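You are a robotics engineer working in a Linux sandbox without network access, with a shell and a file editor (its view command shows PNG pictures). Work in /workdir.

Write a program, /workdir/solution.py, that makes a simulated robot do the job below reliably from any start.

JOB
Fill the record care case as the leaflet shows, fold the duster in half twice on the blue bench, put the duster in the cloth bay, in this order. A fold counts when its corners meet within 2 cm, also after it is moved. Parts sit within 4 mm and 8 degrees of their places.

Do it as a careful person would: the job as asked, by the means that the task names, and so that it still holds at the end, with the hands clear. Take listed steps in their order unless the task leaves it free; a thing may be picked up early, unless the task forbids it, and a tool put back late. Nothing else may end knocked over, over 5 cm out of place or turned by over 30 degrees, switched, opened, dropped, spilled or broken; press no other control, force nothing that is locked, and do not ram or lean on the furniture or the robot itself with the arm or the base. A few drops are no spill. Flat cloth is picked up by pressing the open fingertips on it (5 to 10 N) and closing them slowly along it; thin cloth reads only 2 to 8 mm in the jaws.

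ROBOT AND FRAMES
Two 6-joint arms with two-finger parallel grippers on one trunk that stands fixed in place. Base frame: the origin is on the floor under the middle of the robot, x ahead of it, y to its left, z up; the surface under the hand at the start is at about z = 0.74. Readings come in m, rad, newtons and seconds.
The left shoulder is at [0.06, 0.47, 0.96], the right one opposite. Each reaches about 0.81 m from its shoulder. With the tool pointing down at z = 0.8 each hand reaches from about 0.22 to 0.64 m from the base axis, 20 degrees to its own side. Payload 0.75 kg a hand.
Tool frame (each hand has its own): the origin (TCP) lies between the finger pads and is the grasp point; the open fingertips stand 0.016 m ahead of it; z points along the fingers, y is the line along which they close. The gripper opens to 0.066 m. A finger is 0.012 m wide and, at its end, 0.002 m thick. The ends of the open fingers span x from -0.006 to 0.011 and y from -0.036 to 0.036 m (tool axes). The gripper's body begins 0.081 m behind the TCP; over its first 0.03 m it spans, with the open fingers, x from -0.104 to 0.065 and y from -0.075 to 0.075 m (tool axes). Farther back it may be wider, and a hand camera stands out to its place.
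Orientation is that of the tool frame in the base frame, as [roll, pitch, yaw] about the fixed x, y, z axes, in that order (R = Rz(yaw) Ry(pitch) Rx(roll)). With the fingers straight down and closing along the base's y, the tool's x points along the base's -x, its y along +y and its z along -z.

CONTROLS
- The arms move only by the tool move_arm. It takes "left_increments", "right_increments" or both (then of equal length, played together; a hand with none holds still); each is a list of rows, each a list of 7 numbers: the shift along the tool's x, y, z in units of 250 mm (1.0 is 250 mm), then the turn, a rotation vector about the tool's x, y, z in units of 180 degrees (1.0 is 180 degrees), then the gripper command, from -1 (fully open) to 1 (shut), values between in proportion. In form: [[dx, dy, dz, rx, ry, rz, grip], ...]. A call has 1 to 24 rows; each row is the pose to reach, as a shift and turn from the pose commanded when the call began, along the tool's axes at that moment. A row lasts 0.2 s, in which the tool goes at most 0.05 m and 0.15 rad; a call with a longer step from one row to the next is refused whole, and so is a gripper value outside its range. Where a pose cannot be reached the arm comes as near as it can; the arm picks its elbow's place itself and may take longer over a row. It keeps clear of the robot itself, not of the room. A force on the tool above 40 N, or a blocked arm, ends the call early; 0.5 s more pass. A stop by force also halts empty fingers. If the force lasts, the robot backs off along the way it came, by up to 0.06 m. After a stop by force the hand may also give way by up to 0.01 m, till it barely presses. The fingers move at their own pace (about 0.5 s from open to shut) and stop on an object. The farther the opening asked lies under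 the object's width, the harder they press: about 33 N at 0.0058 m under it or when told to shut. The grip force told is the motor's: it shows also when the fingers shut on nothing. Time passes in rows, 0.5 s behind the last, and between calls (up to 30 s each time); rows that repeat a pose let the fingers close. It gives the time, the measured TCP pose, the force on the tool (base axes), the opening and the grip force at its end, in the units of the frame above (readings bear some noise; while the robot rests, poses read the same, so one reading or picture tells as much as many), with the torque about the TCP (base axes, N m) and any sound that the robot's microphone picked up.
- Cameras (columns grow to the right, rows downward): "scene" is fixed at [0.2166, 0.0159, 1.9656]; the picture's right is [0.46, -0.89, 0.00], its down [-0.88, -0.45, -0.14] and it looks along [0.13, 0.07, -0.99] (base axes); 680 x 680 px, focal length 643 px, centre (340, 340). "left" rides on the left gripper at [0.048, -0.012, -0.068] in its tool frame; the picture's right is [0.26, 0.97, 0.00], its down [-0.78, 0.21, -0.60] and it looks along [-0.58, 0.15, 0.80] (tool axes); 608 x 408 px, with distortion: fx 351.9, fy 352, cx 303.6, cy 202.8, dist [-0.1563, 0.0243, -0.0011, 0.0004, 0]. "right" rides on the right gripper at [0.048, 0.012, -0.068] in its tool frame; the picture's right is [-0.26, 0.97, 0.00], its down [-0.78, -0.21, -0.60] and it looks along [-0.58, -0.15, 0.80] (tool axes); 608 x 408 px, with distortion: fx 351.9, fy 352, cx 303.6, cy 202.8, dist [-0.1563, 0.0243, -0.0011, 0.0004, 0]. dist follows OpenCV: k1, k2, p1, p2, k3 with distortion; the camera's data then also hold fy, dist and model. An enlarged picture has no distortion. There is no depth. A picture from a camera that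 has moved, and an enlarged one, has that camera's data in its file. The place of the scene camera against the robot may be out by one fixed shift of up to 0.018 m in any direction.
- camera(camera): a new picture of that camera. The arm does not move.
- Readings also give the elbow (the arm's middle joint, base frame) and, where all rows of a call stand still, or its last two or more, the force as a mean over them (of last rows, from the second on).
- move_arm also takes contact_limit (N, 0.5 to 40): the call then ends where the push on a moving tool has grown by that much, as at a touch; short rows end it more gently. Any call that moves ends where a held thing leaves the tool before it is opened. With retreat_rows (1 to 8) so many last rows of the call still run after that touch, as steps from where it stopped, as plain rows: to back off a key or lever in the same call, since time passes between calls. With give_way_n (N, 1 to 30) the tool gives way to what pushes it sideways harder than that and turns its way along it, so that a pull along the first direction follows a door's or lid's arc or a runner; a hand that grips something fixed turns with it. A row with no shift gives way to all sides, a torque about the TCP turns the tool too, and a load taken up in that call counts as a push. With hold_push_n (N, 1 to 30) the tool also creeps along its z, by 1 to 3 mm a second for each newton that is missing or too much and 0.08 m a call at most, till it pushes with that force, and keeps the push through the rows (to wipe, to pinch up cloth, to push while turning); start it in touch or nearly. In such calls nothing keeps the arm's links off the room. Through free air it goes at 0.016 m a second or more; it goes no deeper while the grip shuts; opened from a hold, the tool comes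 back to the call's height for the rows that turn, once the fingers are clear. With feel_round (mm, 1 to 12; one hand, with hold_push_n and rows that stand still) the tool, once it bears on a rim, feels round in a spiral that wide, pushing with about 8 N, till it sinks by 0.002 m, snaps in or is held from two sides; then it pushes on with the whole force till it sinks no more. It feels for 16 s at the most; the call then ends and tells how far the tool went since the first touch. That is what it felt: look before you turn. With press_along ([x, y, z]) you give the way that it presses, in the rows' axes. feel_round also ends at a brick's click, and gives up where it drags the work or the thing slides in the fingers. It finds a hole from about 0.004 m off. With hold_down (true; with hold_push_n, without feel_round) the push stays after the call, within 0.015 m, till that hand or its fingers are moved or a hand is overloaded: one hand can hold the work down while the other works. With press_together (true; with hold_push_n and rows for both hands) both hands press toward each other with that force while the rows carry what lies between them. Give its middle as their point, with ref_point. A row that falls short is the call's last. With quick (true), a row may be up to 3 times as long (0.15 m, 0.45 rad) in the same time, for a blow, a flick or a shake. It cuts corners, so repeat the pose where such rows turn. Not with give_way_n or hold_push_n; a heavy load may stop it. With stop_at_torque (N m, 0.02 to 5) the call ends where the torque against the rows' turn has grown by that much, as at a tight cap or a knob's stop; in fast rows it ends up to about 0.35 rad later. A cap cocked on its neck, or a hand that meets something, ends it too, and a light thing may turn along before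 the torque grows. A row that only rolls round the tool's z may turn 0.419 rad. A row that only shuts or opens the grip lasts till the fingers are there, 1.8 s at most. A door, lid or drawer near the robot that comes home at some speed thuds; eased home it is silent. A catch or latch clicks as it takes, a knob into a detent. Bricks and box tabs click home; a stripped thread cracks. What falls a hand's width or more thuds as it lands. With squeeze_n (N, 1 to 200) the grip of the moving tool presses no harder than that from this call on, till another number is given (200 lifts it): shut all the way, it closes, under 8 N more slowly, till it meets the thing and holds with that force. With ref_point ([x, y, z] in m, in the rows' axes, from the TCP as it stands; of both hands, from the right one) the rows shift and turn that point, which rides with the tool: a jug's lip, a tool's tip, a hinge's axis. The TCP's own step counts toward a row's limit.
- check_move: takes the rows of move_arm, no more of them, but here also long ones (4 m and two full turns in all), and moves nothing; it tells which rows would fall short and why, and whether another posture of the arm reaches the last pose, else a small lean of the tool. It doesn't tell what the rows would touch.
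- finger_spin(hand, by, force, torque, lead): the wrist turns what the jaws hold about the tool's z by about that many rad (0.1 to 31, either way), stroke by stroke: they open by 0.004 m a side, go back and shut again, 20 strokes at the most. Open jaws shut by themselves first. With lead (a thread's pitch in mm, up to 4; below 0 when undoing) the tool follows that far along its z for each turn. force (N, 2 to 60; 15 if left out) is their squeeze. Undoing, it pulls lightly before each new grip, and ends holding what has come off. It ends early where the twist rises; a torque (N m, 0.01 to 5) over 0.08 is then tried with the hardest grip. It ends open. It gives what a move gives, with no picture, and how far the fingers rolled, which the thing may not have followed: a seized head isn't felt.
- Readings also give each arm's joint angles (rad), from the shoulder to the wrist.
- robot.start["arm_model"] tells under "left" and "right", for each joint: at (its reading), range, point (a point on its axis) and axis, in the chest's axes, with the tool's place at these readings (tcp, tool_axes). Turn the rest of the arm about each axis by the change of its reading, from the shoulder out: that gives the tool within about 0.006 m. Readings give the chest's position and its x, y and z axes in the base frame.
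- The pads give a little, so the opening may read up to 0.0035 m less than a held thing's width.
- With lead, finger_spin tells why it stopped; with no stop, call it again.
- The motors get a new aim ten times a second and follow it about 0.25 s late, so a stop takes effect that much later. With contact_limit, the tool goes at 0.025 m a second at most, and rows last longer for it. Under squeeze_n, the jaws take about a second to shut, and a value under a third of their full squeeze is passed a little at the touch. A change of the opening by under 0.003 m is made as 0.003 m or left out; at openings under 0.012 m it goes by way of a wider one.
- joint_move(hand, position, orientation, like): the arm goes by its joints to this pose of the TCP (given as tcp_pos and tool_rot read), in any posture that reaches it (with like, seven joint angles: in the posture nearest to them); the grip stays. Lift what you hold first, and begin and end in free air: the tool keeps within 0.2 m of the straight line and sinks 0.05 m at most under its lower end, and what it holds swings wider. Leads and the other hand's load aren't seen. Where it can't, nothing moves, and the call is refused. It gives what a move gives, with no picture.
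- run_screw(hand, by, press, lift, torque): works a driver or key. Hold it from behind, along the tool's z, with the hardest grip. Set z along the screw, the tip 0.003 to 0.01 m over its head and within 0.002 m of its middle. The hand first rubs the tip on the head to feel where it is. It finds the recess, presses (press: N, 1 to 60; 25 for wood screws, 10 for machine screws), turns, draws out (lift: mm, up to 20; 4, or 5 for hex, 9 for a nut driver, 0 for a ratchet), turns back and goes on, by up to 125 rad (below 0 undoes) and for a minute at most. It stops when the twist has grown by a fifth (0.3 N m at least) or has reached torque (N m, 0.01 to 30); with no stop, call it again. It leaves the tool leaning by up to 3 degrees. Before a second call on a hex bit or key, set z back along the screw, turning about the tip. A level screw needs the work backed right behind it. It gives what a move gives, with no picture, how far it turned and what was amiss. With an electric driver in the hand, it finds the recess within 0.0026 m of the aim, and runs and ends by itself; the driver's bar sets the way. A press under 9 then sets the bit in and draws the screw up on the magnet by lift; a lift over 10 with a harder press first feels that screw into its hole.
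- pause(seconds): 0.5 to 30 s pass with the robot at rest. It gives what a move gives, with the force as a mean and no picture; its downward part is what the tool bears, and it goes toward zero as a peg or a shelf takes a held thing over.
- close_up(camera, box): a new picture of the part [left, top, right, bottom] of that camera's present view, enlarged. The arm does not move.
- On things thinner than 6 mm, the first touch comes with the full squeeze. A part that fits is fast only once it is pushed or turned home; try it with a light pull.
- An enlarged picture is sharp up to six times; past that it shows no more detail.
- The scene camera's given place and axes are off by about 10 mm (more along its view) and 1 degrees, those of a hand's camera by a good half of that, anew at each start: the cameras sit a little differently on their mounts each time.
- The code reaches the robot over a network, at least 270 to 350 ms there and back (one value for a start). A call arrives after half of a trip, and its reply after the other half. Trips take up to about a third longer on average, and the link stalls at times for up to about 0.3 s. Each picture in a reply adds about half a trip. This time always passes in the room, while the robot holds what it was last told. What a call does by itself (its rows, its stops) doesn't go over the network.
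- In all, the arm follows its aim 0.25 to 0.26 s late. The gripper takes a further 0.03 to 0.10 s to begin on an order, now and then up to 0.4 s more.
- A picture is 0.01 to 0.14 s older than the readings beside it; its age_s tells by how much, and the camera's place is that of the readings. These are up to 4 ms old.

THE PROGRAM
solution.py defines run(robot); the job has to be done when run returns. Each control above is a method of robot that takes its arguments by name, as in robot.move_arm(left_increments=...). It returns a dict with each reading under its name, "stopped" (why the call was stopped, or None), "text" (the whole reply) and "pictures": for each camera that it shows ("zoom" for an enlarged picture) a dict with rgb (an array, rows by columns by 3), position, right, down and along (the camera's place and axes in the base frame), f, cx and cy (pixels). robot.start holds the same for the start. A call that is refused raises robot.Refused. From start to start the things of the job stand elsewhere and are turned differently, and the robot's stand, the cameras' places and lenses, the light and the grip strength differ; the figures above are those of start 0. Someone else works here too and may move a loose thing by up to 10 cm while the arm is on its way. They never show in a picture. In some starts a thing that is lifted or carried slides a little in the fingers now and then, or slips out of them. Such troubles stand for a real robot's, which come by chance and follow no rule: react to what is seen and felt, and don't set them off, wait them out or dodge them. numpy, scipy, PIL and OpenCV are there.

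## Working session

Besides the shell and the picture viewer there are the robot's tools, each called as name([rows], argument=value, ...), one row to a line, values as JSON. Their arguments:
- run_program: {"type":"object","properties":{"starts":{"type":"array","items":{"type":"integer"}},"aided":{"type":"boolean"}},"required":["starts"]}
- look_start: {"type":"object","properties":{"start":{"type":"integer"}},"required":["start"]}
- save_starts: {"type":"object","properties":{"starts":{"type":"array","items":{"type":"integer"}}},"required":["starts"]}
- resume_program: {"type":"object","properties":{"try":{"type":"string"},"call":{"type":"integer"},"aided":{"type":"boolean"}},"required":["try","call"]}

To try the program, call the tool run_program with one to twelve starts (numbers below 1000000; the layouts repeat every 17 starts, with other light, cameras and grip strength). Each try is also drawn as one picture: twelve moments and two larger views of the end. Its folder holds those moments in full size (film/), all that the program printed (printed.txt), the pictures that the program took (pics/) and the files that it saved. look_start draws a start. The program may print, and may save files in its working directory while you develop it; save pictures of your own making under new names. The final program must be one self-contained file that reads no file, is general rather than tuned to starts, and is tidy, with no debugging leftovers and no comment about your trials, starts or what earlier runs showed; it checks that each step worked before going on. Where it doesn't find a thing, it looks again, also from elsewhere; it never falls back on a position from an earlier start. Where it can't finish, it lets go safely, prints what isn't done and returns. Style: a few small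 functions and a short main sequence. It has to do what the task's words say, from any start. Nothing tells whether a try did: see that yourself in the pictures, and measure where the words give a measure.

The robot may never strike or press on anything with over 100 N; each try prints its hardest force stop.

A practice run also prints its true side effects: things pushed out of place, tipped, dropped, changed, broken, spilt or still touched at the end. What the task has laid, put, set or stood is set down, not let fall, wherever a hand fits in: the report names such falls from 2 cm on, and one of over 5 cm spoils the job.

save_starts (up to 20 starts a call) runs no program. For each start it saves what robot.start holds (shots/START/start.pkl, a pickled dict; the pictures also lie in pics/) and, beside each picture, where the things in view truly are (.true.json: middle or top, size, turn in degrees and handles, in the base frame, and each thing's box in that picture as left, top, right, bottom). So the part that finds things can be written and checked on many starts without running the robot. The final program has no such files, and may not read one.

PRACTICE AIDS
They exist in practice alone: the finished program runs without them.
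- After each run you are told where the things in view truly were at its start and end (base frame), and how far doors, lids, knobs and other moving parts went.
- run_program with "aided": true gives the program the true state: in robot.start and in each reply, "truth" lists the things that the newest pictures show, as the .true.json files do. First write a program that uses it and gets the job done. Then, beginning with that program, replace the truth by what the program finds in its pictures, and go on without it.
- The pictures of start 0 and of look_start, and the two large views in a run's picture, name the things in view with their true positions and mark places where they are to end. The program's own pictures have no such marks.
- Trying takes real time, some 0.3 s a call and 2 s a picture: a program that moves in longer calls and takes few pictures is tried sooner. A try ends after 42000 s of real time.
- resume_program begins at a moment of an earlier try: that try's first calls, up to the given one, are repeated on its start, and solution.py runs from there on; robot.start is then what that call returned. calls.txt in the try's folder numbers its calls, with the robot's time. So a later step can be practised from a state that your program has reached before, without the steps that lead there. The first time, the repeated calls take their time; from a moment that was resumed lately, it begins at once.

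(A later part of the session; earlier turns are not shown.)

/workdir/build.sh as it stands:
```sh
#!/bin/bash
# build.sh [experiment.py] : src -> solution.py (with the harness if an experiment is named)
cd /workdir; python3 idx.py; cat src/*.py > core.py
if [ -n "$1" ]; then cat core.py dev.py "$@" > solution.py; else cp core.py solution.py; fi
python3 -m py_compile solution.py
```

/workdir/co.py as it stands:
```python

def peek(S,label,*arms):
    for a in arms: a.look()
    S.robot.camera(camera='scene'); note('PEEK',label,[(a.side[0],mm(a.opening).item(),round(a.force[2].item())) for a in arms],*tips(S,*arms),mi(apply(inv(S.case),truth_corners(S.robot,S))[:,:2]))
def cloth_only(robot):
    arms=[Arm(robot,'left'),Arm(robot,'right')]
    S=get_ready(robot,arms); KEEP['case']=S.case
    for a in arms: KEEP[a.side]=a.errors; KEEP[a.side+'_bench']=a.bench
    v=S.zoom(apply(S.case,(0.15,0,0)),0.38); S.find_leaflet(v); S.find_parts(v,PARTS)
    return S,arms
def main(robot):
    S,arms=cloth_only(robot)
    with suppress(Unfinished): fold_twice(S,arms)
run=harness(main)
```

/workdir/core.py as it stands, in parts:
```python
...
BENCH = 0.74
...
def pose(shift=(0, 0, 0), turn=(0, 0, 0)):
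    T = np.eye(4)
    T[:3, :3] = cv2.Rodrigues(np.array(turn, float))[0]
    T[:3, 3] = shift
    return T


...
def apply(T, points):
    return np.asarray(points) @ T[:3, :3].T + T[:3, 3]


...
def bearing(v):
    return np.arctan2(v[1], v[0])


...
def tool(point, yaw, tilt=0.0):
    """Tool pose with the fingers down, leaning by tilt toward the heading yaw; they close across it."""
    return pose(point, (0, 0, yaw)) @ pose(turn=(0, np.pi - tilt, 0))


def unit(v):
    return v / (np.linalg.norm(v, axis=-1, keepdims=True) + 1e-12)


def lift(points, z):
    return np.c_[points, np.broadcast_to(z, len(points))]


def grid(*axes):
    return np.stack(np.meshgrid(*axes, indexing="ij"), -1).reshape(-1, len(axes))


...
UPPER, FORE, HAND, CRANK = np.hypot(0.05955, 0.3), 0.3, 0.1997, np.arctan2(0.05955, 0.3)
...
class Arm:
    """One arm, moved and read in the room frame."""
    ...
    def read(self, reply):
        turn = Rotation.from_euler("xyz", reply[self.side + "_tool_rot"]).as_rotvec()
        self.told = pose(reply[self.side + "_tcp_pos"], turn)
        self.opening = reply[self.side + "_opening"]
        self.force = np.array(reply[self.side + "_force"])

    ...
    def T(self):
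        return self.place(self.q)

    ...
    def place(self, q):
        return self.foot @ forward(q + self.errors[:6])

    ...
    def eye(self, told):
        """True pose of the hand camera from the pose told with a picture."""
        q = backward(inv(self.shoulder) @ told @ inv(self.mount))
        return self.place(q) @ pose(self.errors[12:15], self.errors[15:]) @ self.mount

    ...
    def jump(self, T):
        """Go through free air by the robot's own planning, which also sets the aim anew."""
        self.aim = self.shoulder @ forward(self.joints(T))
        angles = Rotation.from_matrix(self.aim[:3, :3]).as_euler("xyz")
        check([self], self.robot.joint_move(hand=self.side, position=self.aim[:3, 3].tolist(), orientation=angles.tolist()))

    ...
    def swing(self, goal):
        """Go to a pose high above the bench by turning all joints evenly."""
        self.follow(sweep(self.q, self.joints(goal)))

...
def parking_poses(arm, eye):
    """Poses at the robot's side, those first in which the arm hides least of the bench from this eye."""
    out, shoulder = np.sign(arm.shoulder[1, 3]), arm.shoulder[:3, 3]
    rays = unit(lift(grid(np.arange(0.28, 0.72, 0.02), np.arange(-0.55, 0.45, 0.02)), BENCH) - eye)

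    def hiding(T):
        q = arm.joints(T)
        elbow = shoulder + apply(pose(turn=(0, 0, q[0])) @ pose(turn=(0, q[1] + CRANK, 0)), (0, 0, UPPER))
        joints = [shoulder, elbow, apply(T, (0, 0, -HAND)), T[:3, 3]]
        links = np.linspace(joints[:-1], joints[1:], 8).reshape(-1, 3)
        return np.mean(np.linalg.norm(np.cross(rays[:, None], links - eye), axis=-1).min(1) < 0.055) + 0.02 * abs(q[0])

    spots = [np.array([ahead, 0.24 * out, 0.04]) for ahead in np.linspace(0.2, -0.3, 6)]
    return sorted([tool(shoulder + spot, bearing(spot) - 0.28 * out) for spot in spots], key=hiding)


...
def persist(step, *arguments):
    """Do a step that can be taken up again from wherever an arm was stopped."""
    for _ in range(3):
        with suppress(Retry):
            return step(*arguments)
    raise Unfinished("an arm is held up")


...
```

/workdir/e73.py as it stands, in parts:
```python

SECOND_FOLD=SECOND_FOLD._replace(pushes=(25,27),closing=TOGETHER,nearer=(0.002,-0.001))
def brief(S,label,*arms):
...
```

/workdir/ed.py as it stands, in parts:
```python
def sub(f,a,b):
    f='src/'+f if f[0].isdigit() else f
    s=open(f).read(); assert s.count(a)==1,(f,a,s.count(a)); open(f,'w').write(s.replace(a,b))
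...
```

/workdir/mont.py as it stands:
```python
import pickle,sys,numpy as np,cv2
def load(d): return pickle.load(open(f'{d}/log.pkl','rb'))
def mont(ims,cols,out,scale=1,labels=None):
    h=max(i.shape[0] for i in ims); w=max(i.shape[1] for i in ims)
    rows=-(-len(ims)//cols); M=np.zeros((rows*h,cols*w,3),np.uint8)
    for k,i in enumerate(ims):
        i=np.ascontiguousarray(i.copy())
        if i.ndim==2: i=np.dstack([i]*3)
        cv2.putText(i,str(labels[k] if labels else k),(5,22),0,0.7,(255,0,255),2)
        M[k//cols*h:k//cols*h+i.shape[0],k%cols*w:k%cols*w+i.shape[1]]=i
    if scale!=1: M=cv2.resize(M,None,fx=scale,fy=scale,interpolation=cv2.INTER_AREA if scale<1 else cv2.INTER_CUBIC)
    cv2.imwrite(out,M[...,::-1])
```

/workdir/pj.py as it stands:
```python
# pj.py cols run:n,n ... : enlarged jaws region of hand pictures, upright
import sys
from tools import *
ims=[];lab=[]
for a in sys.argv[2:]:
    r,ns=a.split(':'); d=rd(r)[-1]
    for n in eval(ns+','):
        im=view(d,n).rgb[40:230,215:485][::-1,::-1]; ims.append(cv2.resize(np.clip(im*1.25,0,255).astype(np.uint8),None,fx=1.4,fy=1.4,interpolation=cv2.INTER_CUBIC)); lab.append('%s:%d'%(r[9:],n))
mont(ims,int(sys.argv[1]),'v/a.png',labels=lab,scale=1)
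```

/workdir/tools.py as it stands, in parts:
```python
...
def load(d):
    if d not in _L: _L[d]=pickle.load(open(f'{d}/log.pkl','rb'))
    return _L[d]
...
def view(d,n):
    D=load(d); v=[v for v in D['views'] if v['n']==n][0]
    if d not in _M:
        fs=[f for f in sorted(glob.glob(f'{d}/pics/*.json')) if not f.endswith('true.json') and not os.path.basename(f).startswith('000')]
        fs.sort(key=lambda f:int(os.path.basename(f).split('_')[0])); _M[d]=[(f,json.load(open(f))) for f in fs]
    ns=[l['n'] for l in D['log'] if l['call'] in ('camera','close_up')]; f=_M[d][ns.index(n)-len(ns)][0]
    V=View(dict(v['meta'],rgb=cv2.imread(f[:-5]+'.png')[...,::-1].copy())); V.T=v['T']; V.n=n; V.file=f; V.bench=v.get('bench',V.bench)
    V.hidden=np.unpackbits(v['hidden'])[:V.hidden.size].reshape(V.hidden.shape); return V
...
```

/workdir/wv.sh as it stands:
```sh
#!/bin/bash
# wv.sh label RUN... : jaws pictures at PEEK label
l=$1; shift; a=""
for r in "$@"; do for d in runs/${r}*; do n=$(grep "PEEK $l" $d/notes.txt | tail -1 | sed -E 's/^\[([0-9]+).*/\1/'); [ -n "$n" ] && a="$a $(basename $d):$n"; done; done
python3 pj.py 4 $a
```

```bash
cd /workdir; grep -n "parking" src/*.py tr.py trc.py | cut -c1-150; ls shots | wc -l; cat > t70.py <<'EOF'
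from tools import *
import core,glob,json,os,pickle
from core import *
eyes={}
for f in glob.glob('runs/*/pics/000_scene.json')+glob.glob('shots/*/pics/000_scene.json'):
    n=int(f.split('/')[1].split('start')[-1]); eyes[n]=np.array(json.load(open(f))['position'])
E=np.array(list(eyes.values())); print(len(E),E.min(0),E.max(0))
class R: start=pickle.load(open(sorted(glob.glob('shots/*/start.pkl'))[0],'rb'))
for f in sorted(glob.glob('shots/*/start.pkl'))[:60]:
    s=pickle.load(open(f,'rb')); print(f.split('/')[1],np.round(s['left_tcp_pos'][1],2),np.round(s['right_tcp_pos'][1],2),end='; ')
arm=Arm(R,'left'); shoulder=arm.shoulder[:3,3]
def hid(T,eye):
    rays = unit(lift(grid(np.arange(0.28, 0.72, 0.02), np.arange(-0.55, 0.45, 0.02)), BENCH) - eye)
    q = arm.joints(T)
    elbow = shoulder + apply(pose(turn=(0, 0, q[0])) @ pose(turn=(0, q[1] + CRANK, 0)), (0, 0, UPPER))
    joints = [shoulder, elbow, apply(T, (0, 0, -HAND)), T[:3, 3]]
    links = np.linspace(joints[:-1], joints[1:], 8).reshape(-1, 3)
    return np.mean(np.linalg.norm(np.cross(rays[:, None], links - eye), axis=-1).min(1) < 0.055)
print()
for n,e in sorted(eyes.items()):
    h=[hid(tool(shoulder+np.array(s),0.3),e) for s in [(0.2,0.24,0.04),(0.2,0.15,0.04),(0.16,0.16,0.04),(0,0.24,0.04)]]
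    if max(h)>0: print(n,n%17,e.round(2),np.round(h,3))
EOF
python3 t70.py
```

```text
src/30_arm.py:66:        self.aim = self.parking = self.told
src/30_arm.py:164:        self.swing(self.parking)
src/30_arm.py:165:        self.jump(self.parking)
src/30_arm.py:200:def parking_poses(arm, eye):
src/50_pack.py:34:    persist(travel, scene, arm, arm.parking)
src/50_pack.py:35:    persist(arm.jump, arm.parking)
src/70_main.py:8:    for poses in zip(*[parking_poses(arm, eye) for arm in arms]):
src/70_main.py:10:            arm.parking = T
trc.py:26:        L.jump(L.parking); R.jump(R.parking); S.find_leaflet(S.zoom(apply(S.case,(0.15,0,0)),0.38))
37
177 [-0.3553 -1.126   1.5216] [0.4421 0.7547 2.2358]
0 0.14 -0.71; 1 0.2 -0.72; 10 0.11 -0.72; 11 0.2 -0.16; 12 0.13 -0.12; 13 0.11 -0.72; 14 0.14 -0.12; 15 0.19 -0.16; 16 0.11 -0.18; 2 0.17 -0.16; 3 0.11 -0.12; 34 0.11 -0.71; 35 0.1 -0.72; 36 0.16 -0.72; 37 0.11 -0.72; 38 0.14 -0.14; 39 0.13 -0.72; 4 0.15 -0.17; 40 0.11 -0.72; 41 0.04 -0.38; 42 0.15 -0.72; 43 0.2 -0.71; 44 0.13 -0.17; 45 0.17 -0.2; 46 0.13 -0.17; 47 0.13 -0.13; 48 0.14 -0.72; 49 0.16 -0.72; 5 0.1 -0.72; 50 0.15 -0.12; 51 0.12 -0.71; 52 0.14 -0.2; 53 0.13 -0.72; 6 0.18 -0.12; 7 0.03 -0.34; 8 0.1 -0.72; 9 0.19 -0.71; 
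1704 4 [0.1  0.75 1.52] [0.142 0.25  0.14  0.   ]
```

```bash
cd /workdir && cp -r src bak/src_160 && python3 - <<'EOF'
from ed import *
sub('src/30_arm.py','''        self.aim = self.parking = self.told
''','''        self.aim, self.parking = self.told, self.q
''')
sub('src/30_arm.py','''        self.swing(self.parking)
        self.jump(self.parking)
''','''        self.swing(self.place(self.parking))
        self.jump(self.place(self.parking))
''')
sub('src/30_arm.py','''def parking_poses(arm, eye):
    """Poses at the robot's side, those first in which the arm hides least of the bench from this eye."""''','''def parkings(arm, eye):
    """Joint angles that keep the hand close by the robot's side, those first that hide least of the bench from this eye."""''')
sub('src/30_arm.py','''    def hiding(T):
        q = arm.joints(T)
''','''    def hiding(q):
        T = arm.place(q)
''')
sub('src/30_arm.py','''    spots = [np.array([ahead, 0.24 * out, 0.04]) for ahead in np.linspace(0.2, -0.3, 6)]
    return sorted([tool(shoulder + spot, bearing(spot) - 0.28 * out) for spot in spots], key=hiding)
''','''    return sorted([arm.joints(tool(shoulder + (ahead, 0.2 * out, 0.04), 0)) for ahead in np.linspace(0.2, -0.3, 5)], key=hiding)
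''')
sub('src/50_pack.py','''    persist(travel, scene, arm, arm.parking)
    persist(arm.jump, arm.parking)
''','''    persist(travel, scene, arm, arm.place(arm.parking))
    persist(arm.jump, arm.place(arm.parking))
''')
sub('src/70_main.py','''    for poses in zip(*[parking_poses(arm, eye) for arm in arms]):
        for arm, T in zip(arms, poses):
            arm.parking = T
''','''    for postures in zip(*[parkings(arm, eye) for arm in arms]):
        for arm, q in zip(arms, postures):
            arm.parking = q
''')
sub('trc.py','L.jump(L.parking); R.jump(R.parking)','L.jump(L.place(L.parking)); R.jump(R.place(R.parking))')
EOF
grep -n "parking" tr.py; ./build.sh tr.py trc.py e73.py co.py; cat > t71.py <<'EOF'
from tools import *
import core,glob,json,os,pickle
from core import *
eyes={}
for f in glob.glob('runs/*/pics/000_scene.json')+glob.glob('shots/*/pics/000_scene.json'):
    n=int(f.split('/')[1].split('start')[-1]); eyes[n]=np.array(json.load(open(f))['position'])
class R: start=pickle.load(open(sorted(glob.glob('shots/*/start.pkl'))[0],'rb'))
for side in ('left','right'):
  arm=Arm(R,side); shoulder=arm.shoulder[:3,3]; out=np.sign(shoulder[1])
  def hid(T,eye):
    rays = unit(lift(grid(np.arange(0.28, 0.72, 0.02), np.arange(-0.55, 0.45, 0.02)), BENCH) - eye)
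    q = arm.joints(T)
    elbow = shoulder + apply(pose(turn=(0, 0, q[0])) @ pose(turn=(0, q[1] + CRANK, 0)), (0, 0, UPPER))
    joints = [shoulder, elbow, apply(T, (0, 0, -HAND)), T[:3, 3]]
    links = np.linspace(joints[:-1], joints[1:], 8).reshape(-1, 3)
    return np.mean(np.linalg.norm(np.cross(rays[:, None], links - eye), axis=-1).min(1) < 0.055)
  for n,e in sorted(eyes.items()):
    q=parkings(arm,e)[0]; T=arm.place(q); old=min(hid(tool(shoulder+(a,.24*out,.04),0),e) for a in np.linspace(.2,-.3,6))
    if hid(T,e)>0 or T[0,3]<.25: print(side,n,n%17,e.round(2),T[:2,3].round(2),q.round(2),round(hid(T,e),3),'old',round(old,3))
EOF
python3 t71.py; ./wv.sh held 160_start1753 160_start1752; python3 pk.py 3 330 160_start1753:129-130,133-134,155-157
```

```text
left 1704 4 [0.1  0.75 1.52] [0.14 0.67] [ 1.21 -0.46  2.22 -0.    1.39  1.21] 0.002 old 0.0
right 35 1 [-0.18 -0.94  1.99] [-0.24 -0.67] [-2.55  0.02  1.75  0.    1.37 -2.55] 0.0 old 0.0
right 45 11 [ 0.24 -1.13  2.17] [ 0.14 -0.67] [-1.21 -0.46  2.22  0.    1.39 -1.21] 0.0 old 0.0
right 147 11 [ 0.29 -0.85  1.89] [ 0.14 -0.67] [-1.21 -0.46  2.22  0.    1.39 -1.21] 0.0 old 0.0
right 148 12 [-0.03 -0.81  1.64] [-0.24 -0.67] [-2.55  0.02  1.75  0.    1.37 -2.55] 0.0 old 0.0
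right 157 4 [-0.09 -0.75  1.7 ] [-0.24 -0.67] [-2.55  0.02  1.75  0.    1.37 -2.55] 0.0 old 0.0
right 172 2 [ 0.33 -1.01  1.63] [ 0.14 -0.67] [-1.21 -0.46  2.22  0.    1.39 -1.21] 0.0 old 0.0
right 180 10 [-0.32 -0.6   2.1 ] [-0.24 -0.67] [-2.55  0.02  1.75  0.    1.37 -2.55] 0.008 old 0.0
right 197 10 [-0.36 -0.63  2.07] [-0.24 -0.67] [-2.55  0.02  1.75  0.    1.37 -2.55] 0.018 old 0.009
right 199 12 [-0.15 -0.86  2.02] [-0.24 -0.67] [-2.55  0.02  1.75  0.    1.37 -2.55] 0.0 old 0.0
```

View /workdir/v/a.png

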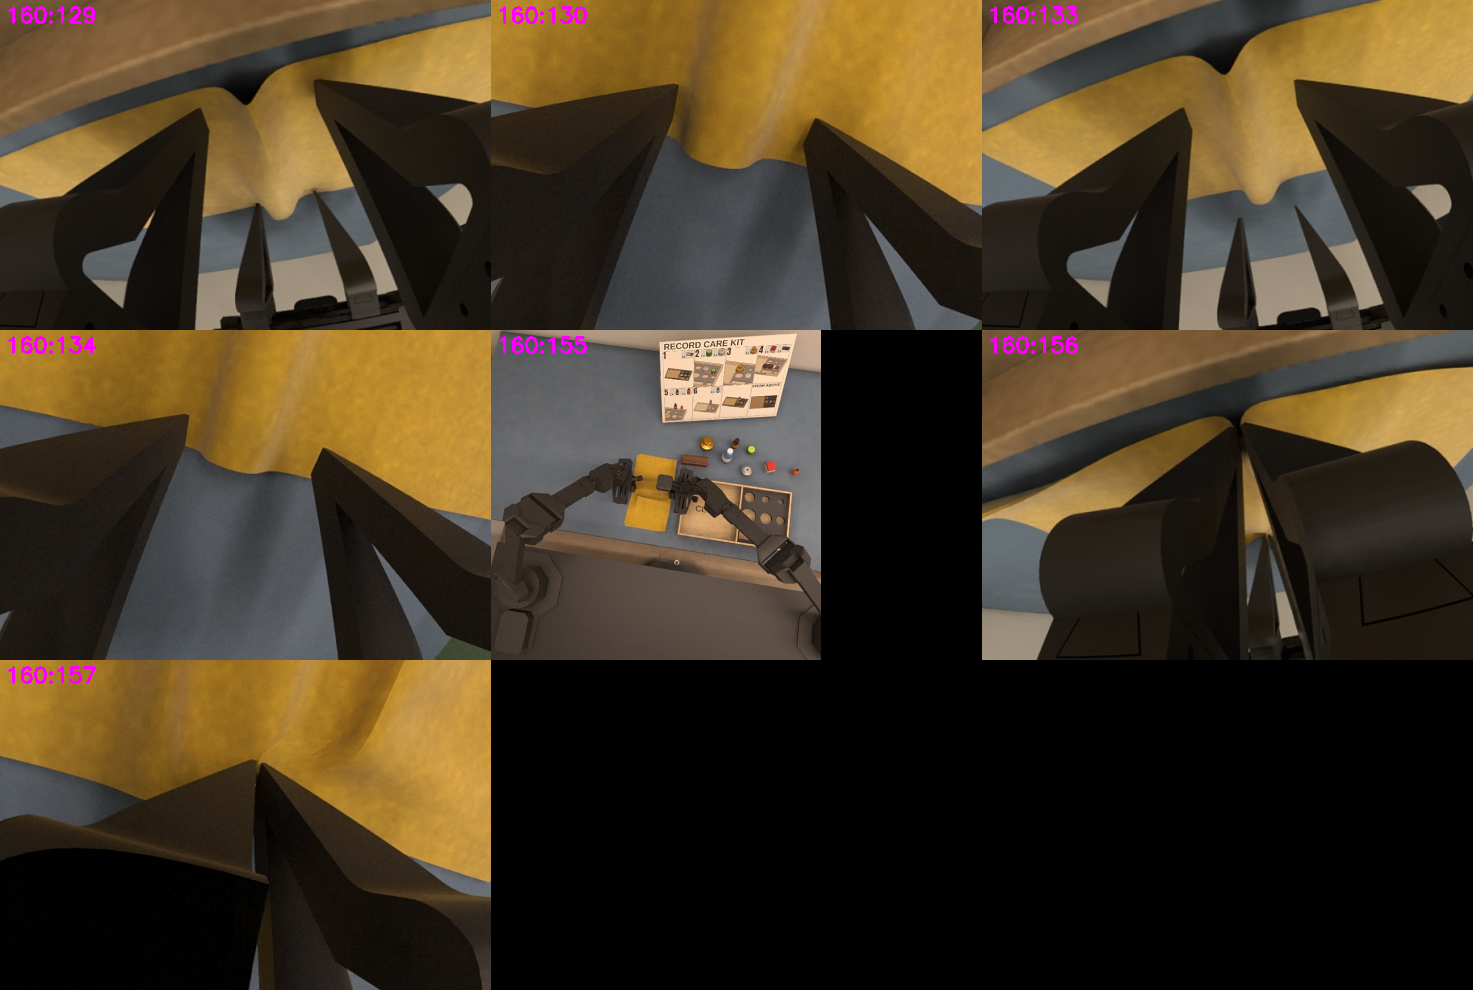

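```bash
cd /workdir && ./wv.sh held 160; cp v/a.png v/b.png; python3 - <<'EOF'
from tools import *
import re
ims=[];lab=[]
for d in sorted(glob.glob('runs/160_*')):
    m=re.findall(r'\[(\d+) \d+\] PEEK held',open(d+'/notes.txt').read())
    if not m: continue
    im=view(d,int(m[0])-1).rgb[70:300,200:440][::-1,::-1]; ims.append(cv2.resize(np.clip(im*1.25,0,255).astype(np.uint8),None,fx=1.5,fy=1.5,interpolation=cv2.INTER_CUBIC)); lab.append(d[-4:])
mont(ims,4,'v/a.png',labels=lab,scale=1)
EOF
```

```text
(no output)
```

View /workdir/v/b.png

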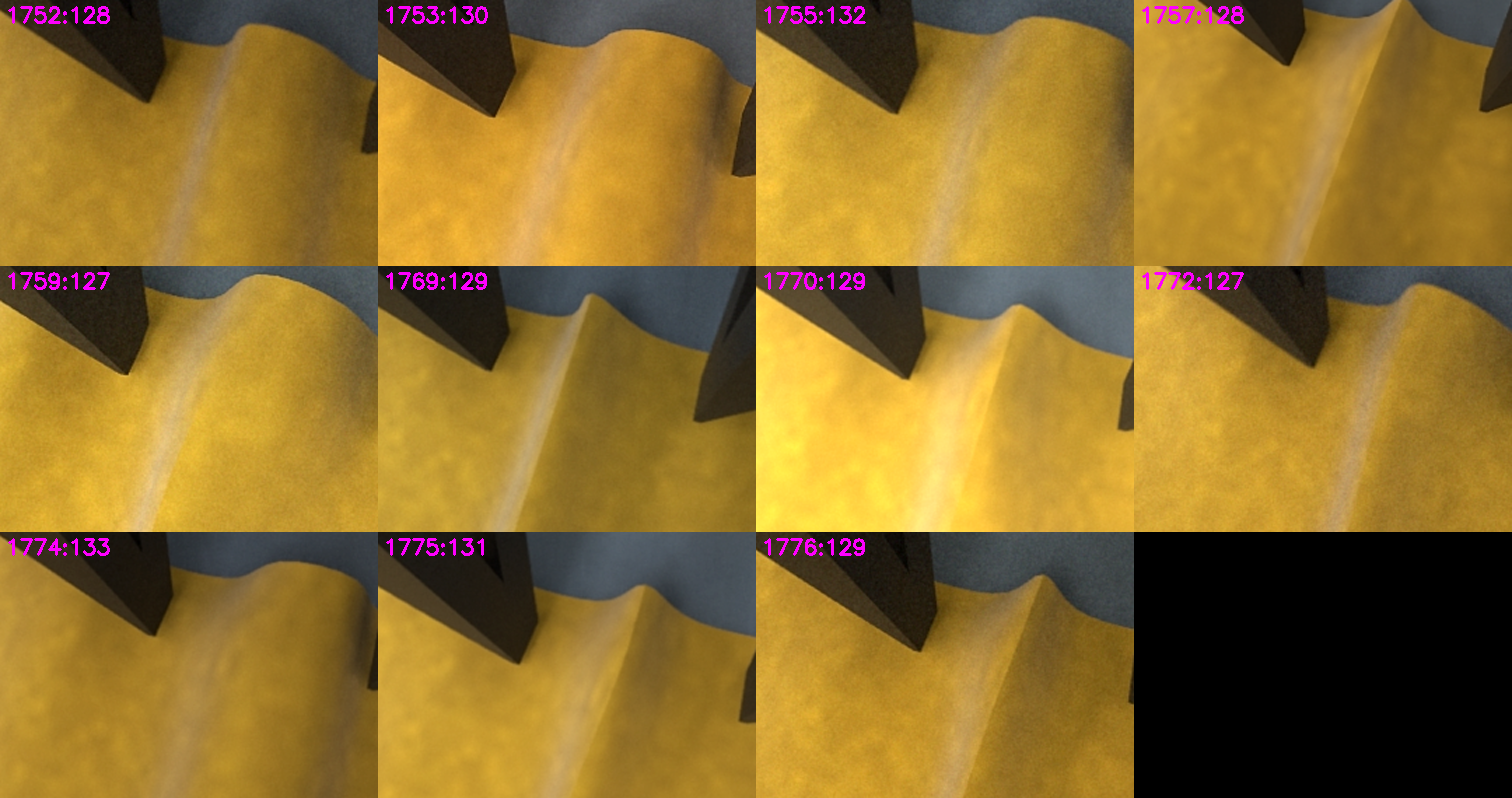

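View /workdir/v/a.png

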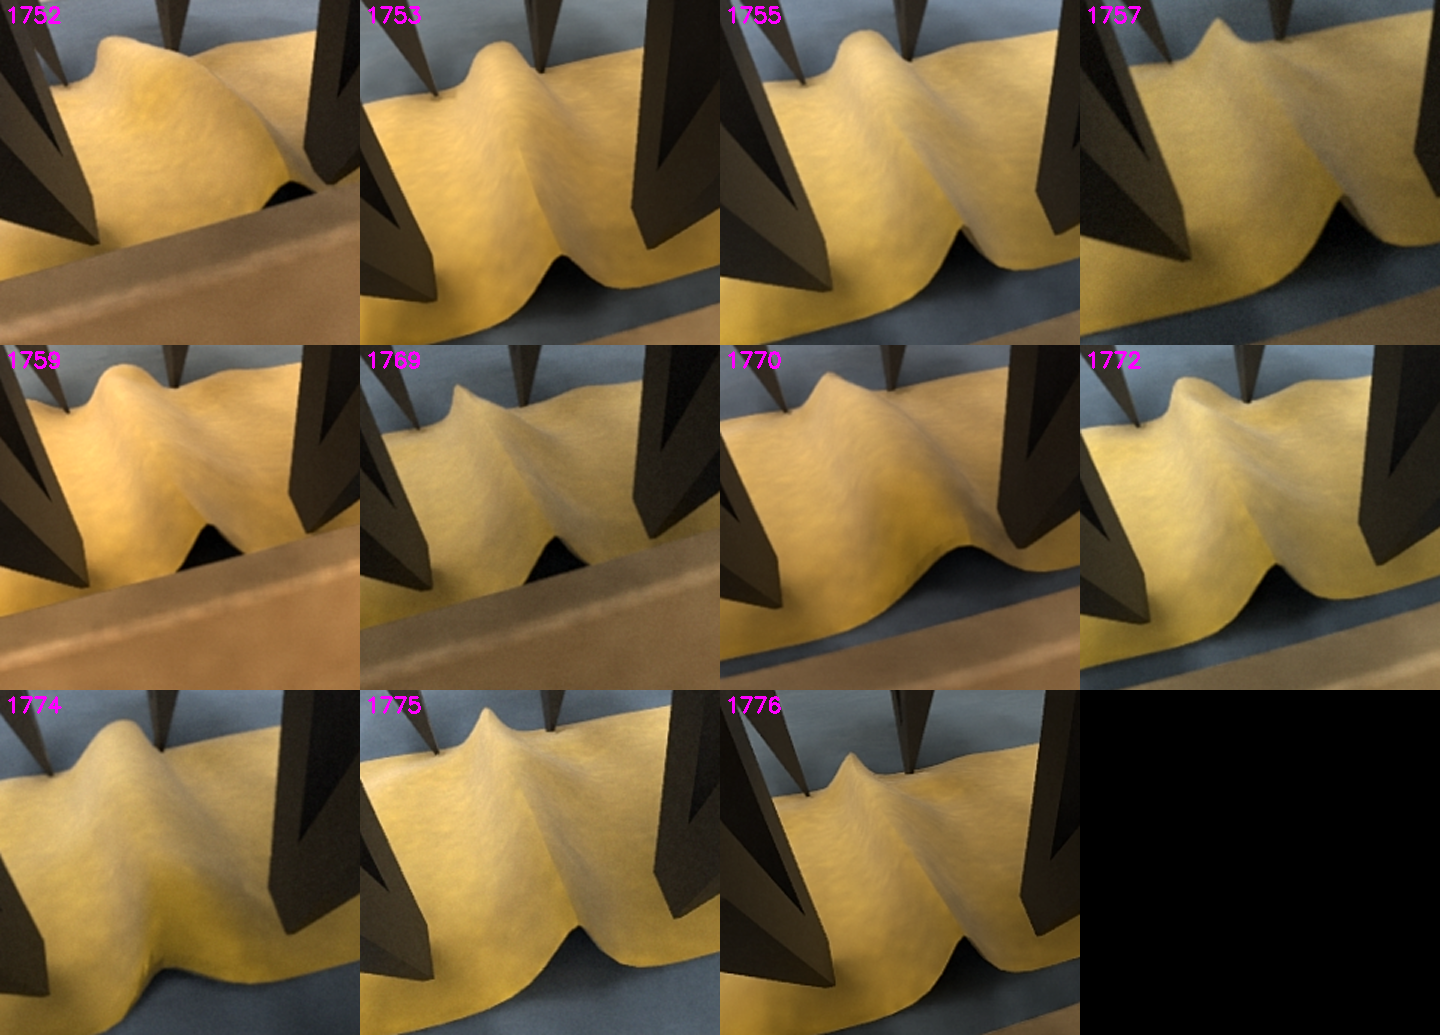

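```bash
cd /workdir && sed -i 's/^VARIANTS=.*/VARIANTS=[(0.053,0.037,0.032,(22,20)),(0.05,0.034,0.032,(22,20))]/; s/nearer=(0.002,-0.001)/nearer=(0.002,0.0005)/' e73.py && echo 0 > cache/variant && ./build.sh tr.py trc.py e73.py co.py; cat > wr.py <<'EOF'
# wr.py RUN : held wave as both hands see it
from tools import *
import re,sys
ims=[];lab=[]
for d in sorted(glob.glob('runs/%s_*'%sys.argv[1])):
    t=open(d+'/notes.txt').read(); m=re.findall(r'\[(\d+) \d+\] PEEK %s'%(sys.argv[2:] or ['held'])[0],t)
    if not m: continue
    for k,(a,b,c,e) in enumerate([(70,300,200,440),(20,250,220,460)]):
        im=view(d,int(m[0])-1+k).rgb[a:b,c:e][::-1,::-1]; ims.append(np.clip(im*1.25,0,255).astype(np.uint8)); lab.append(d[-4:]+' V'+re.findall(r'VARIANT (\d)',t)[0] if k==0 else '')
mont(ims,6,'v/a.png',labels=lab,scale=1)
EOF
```

```text
(no output)
```

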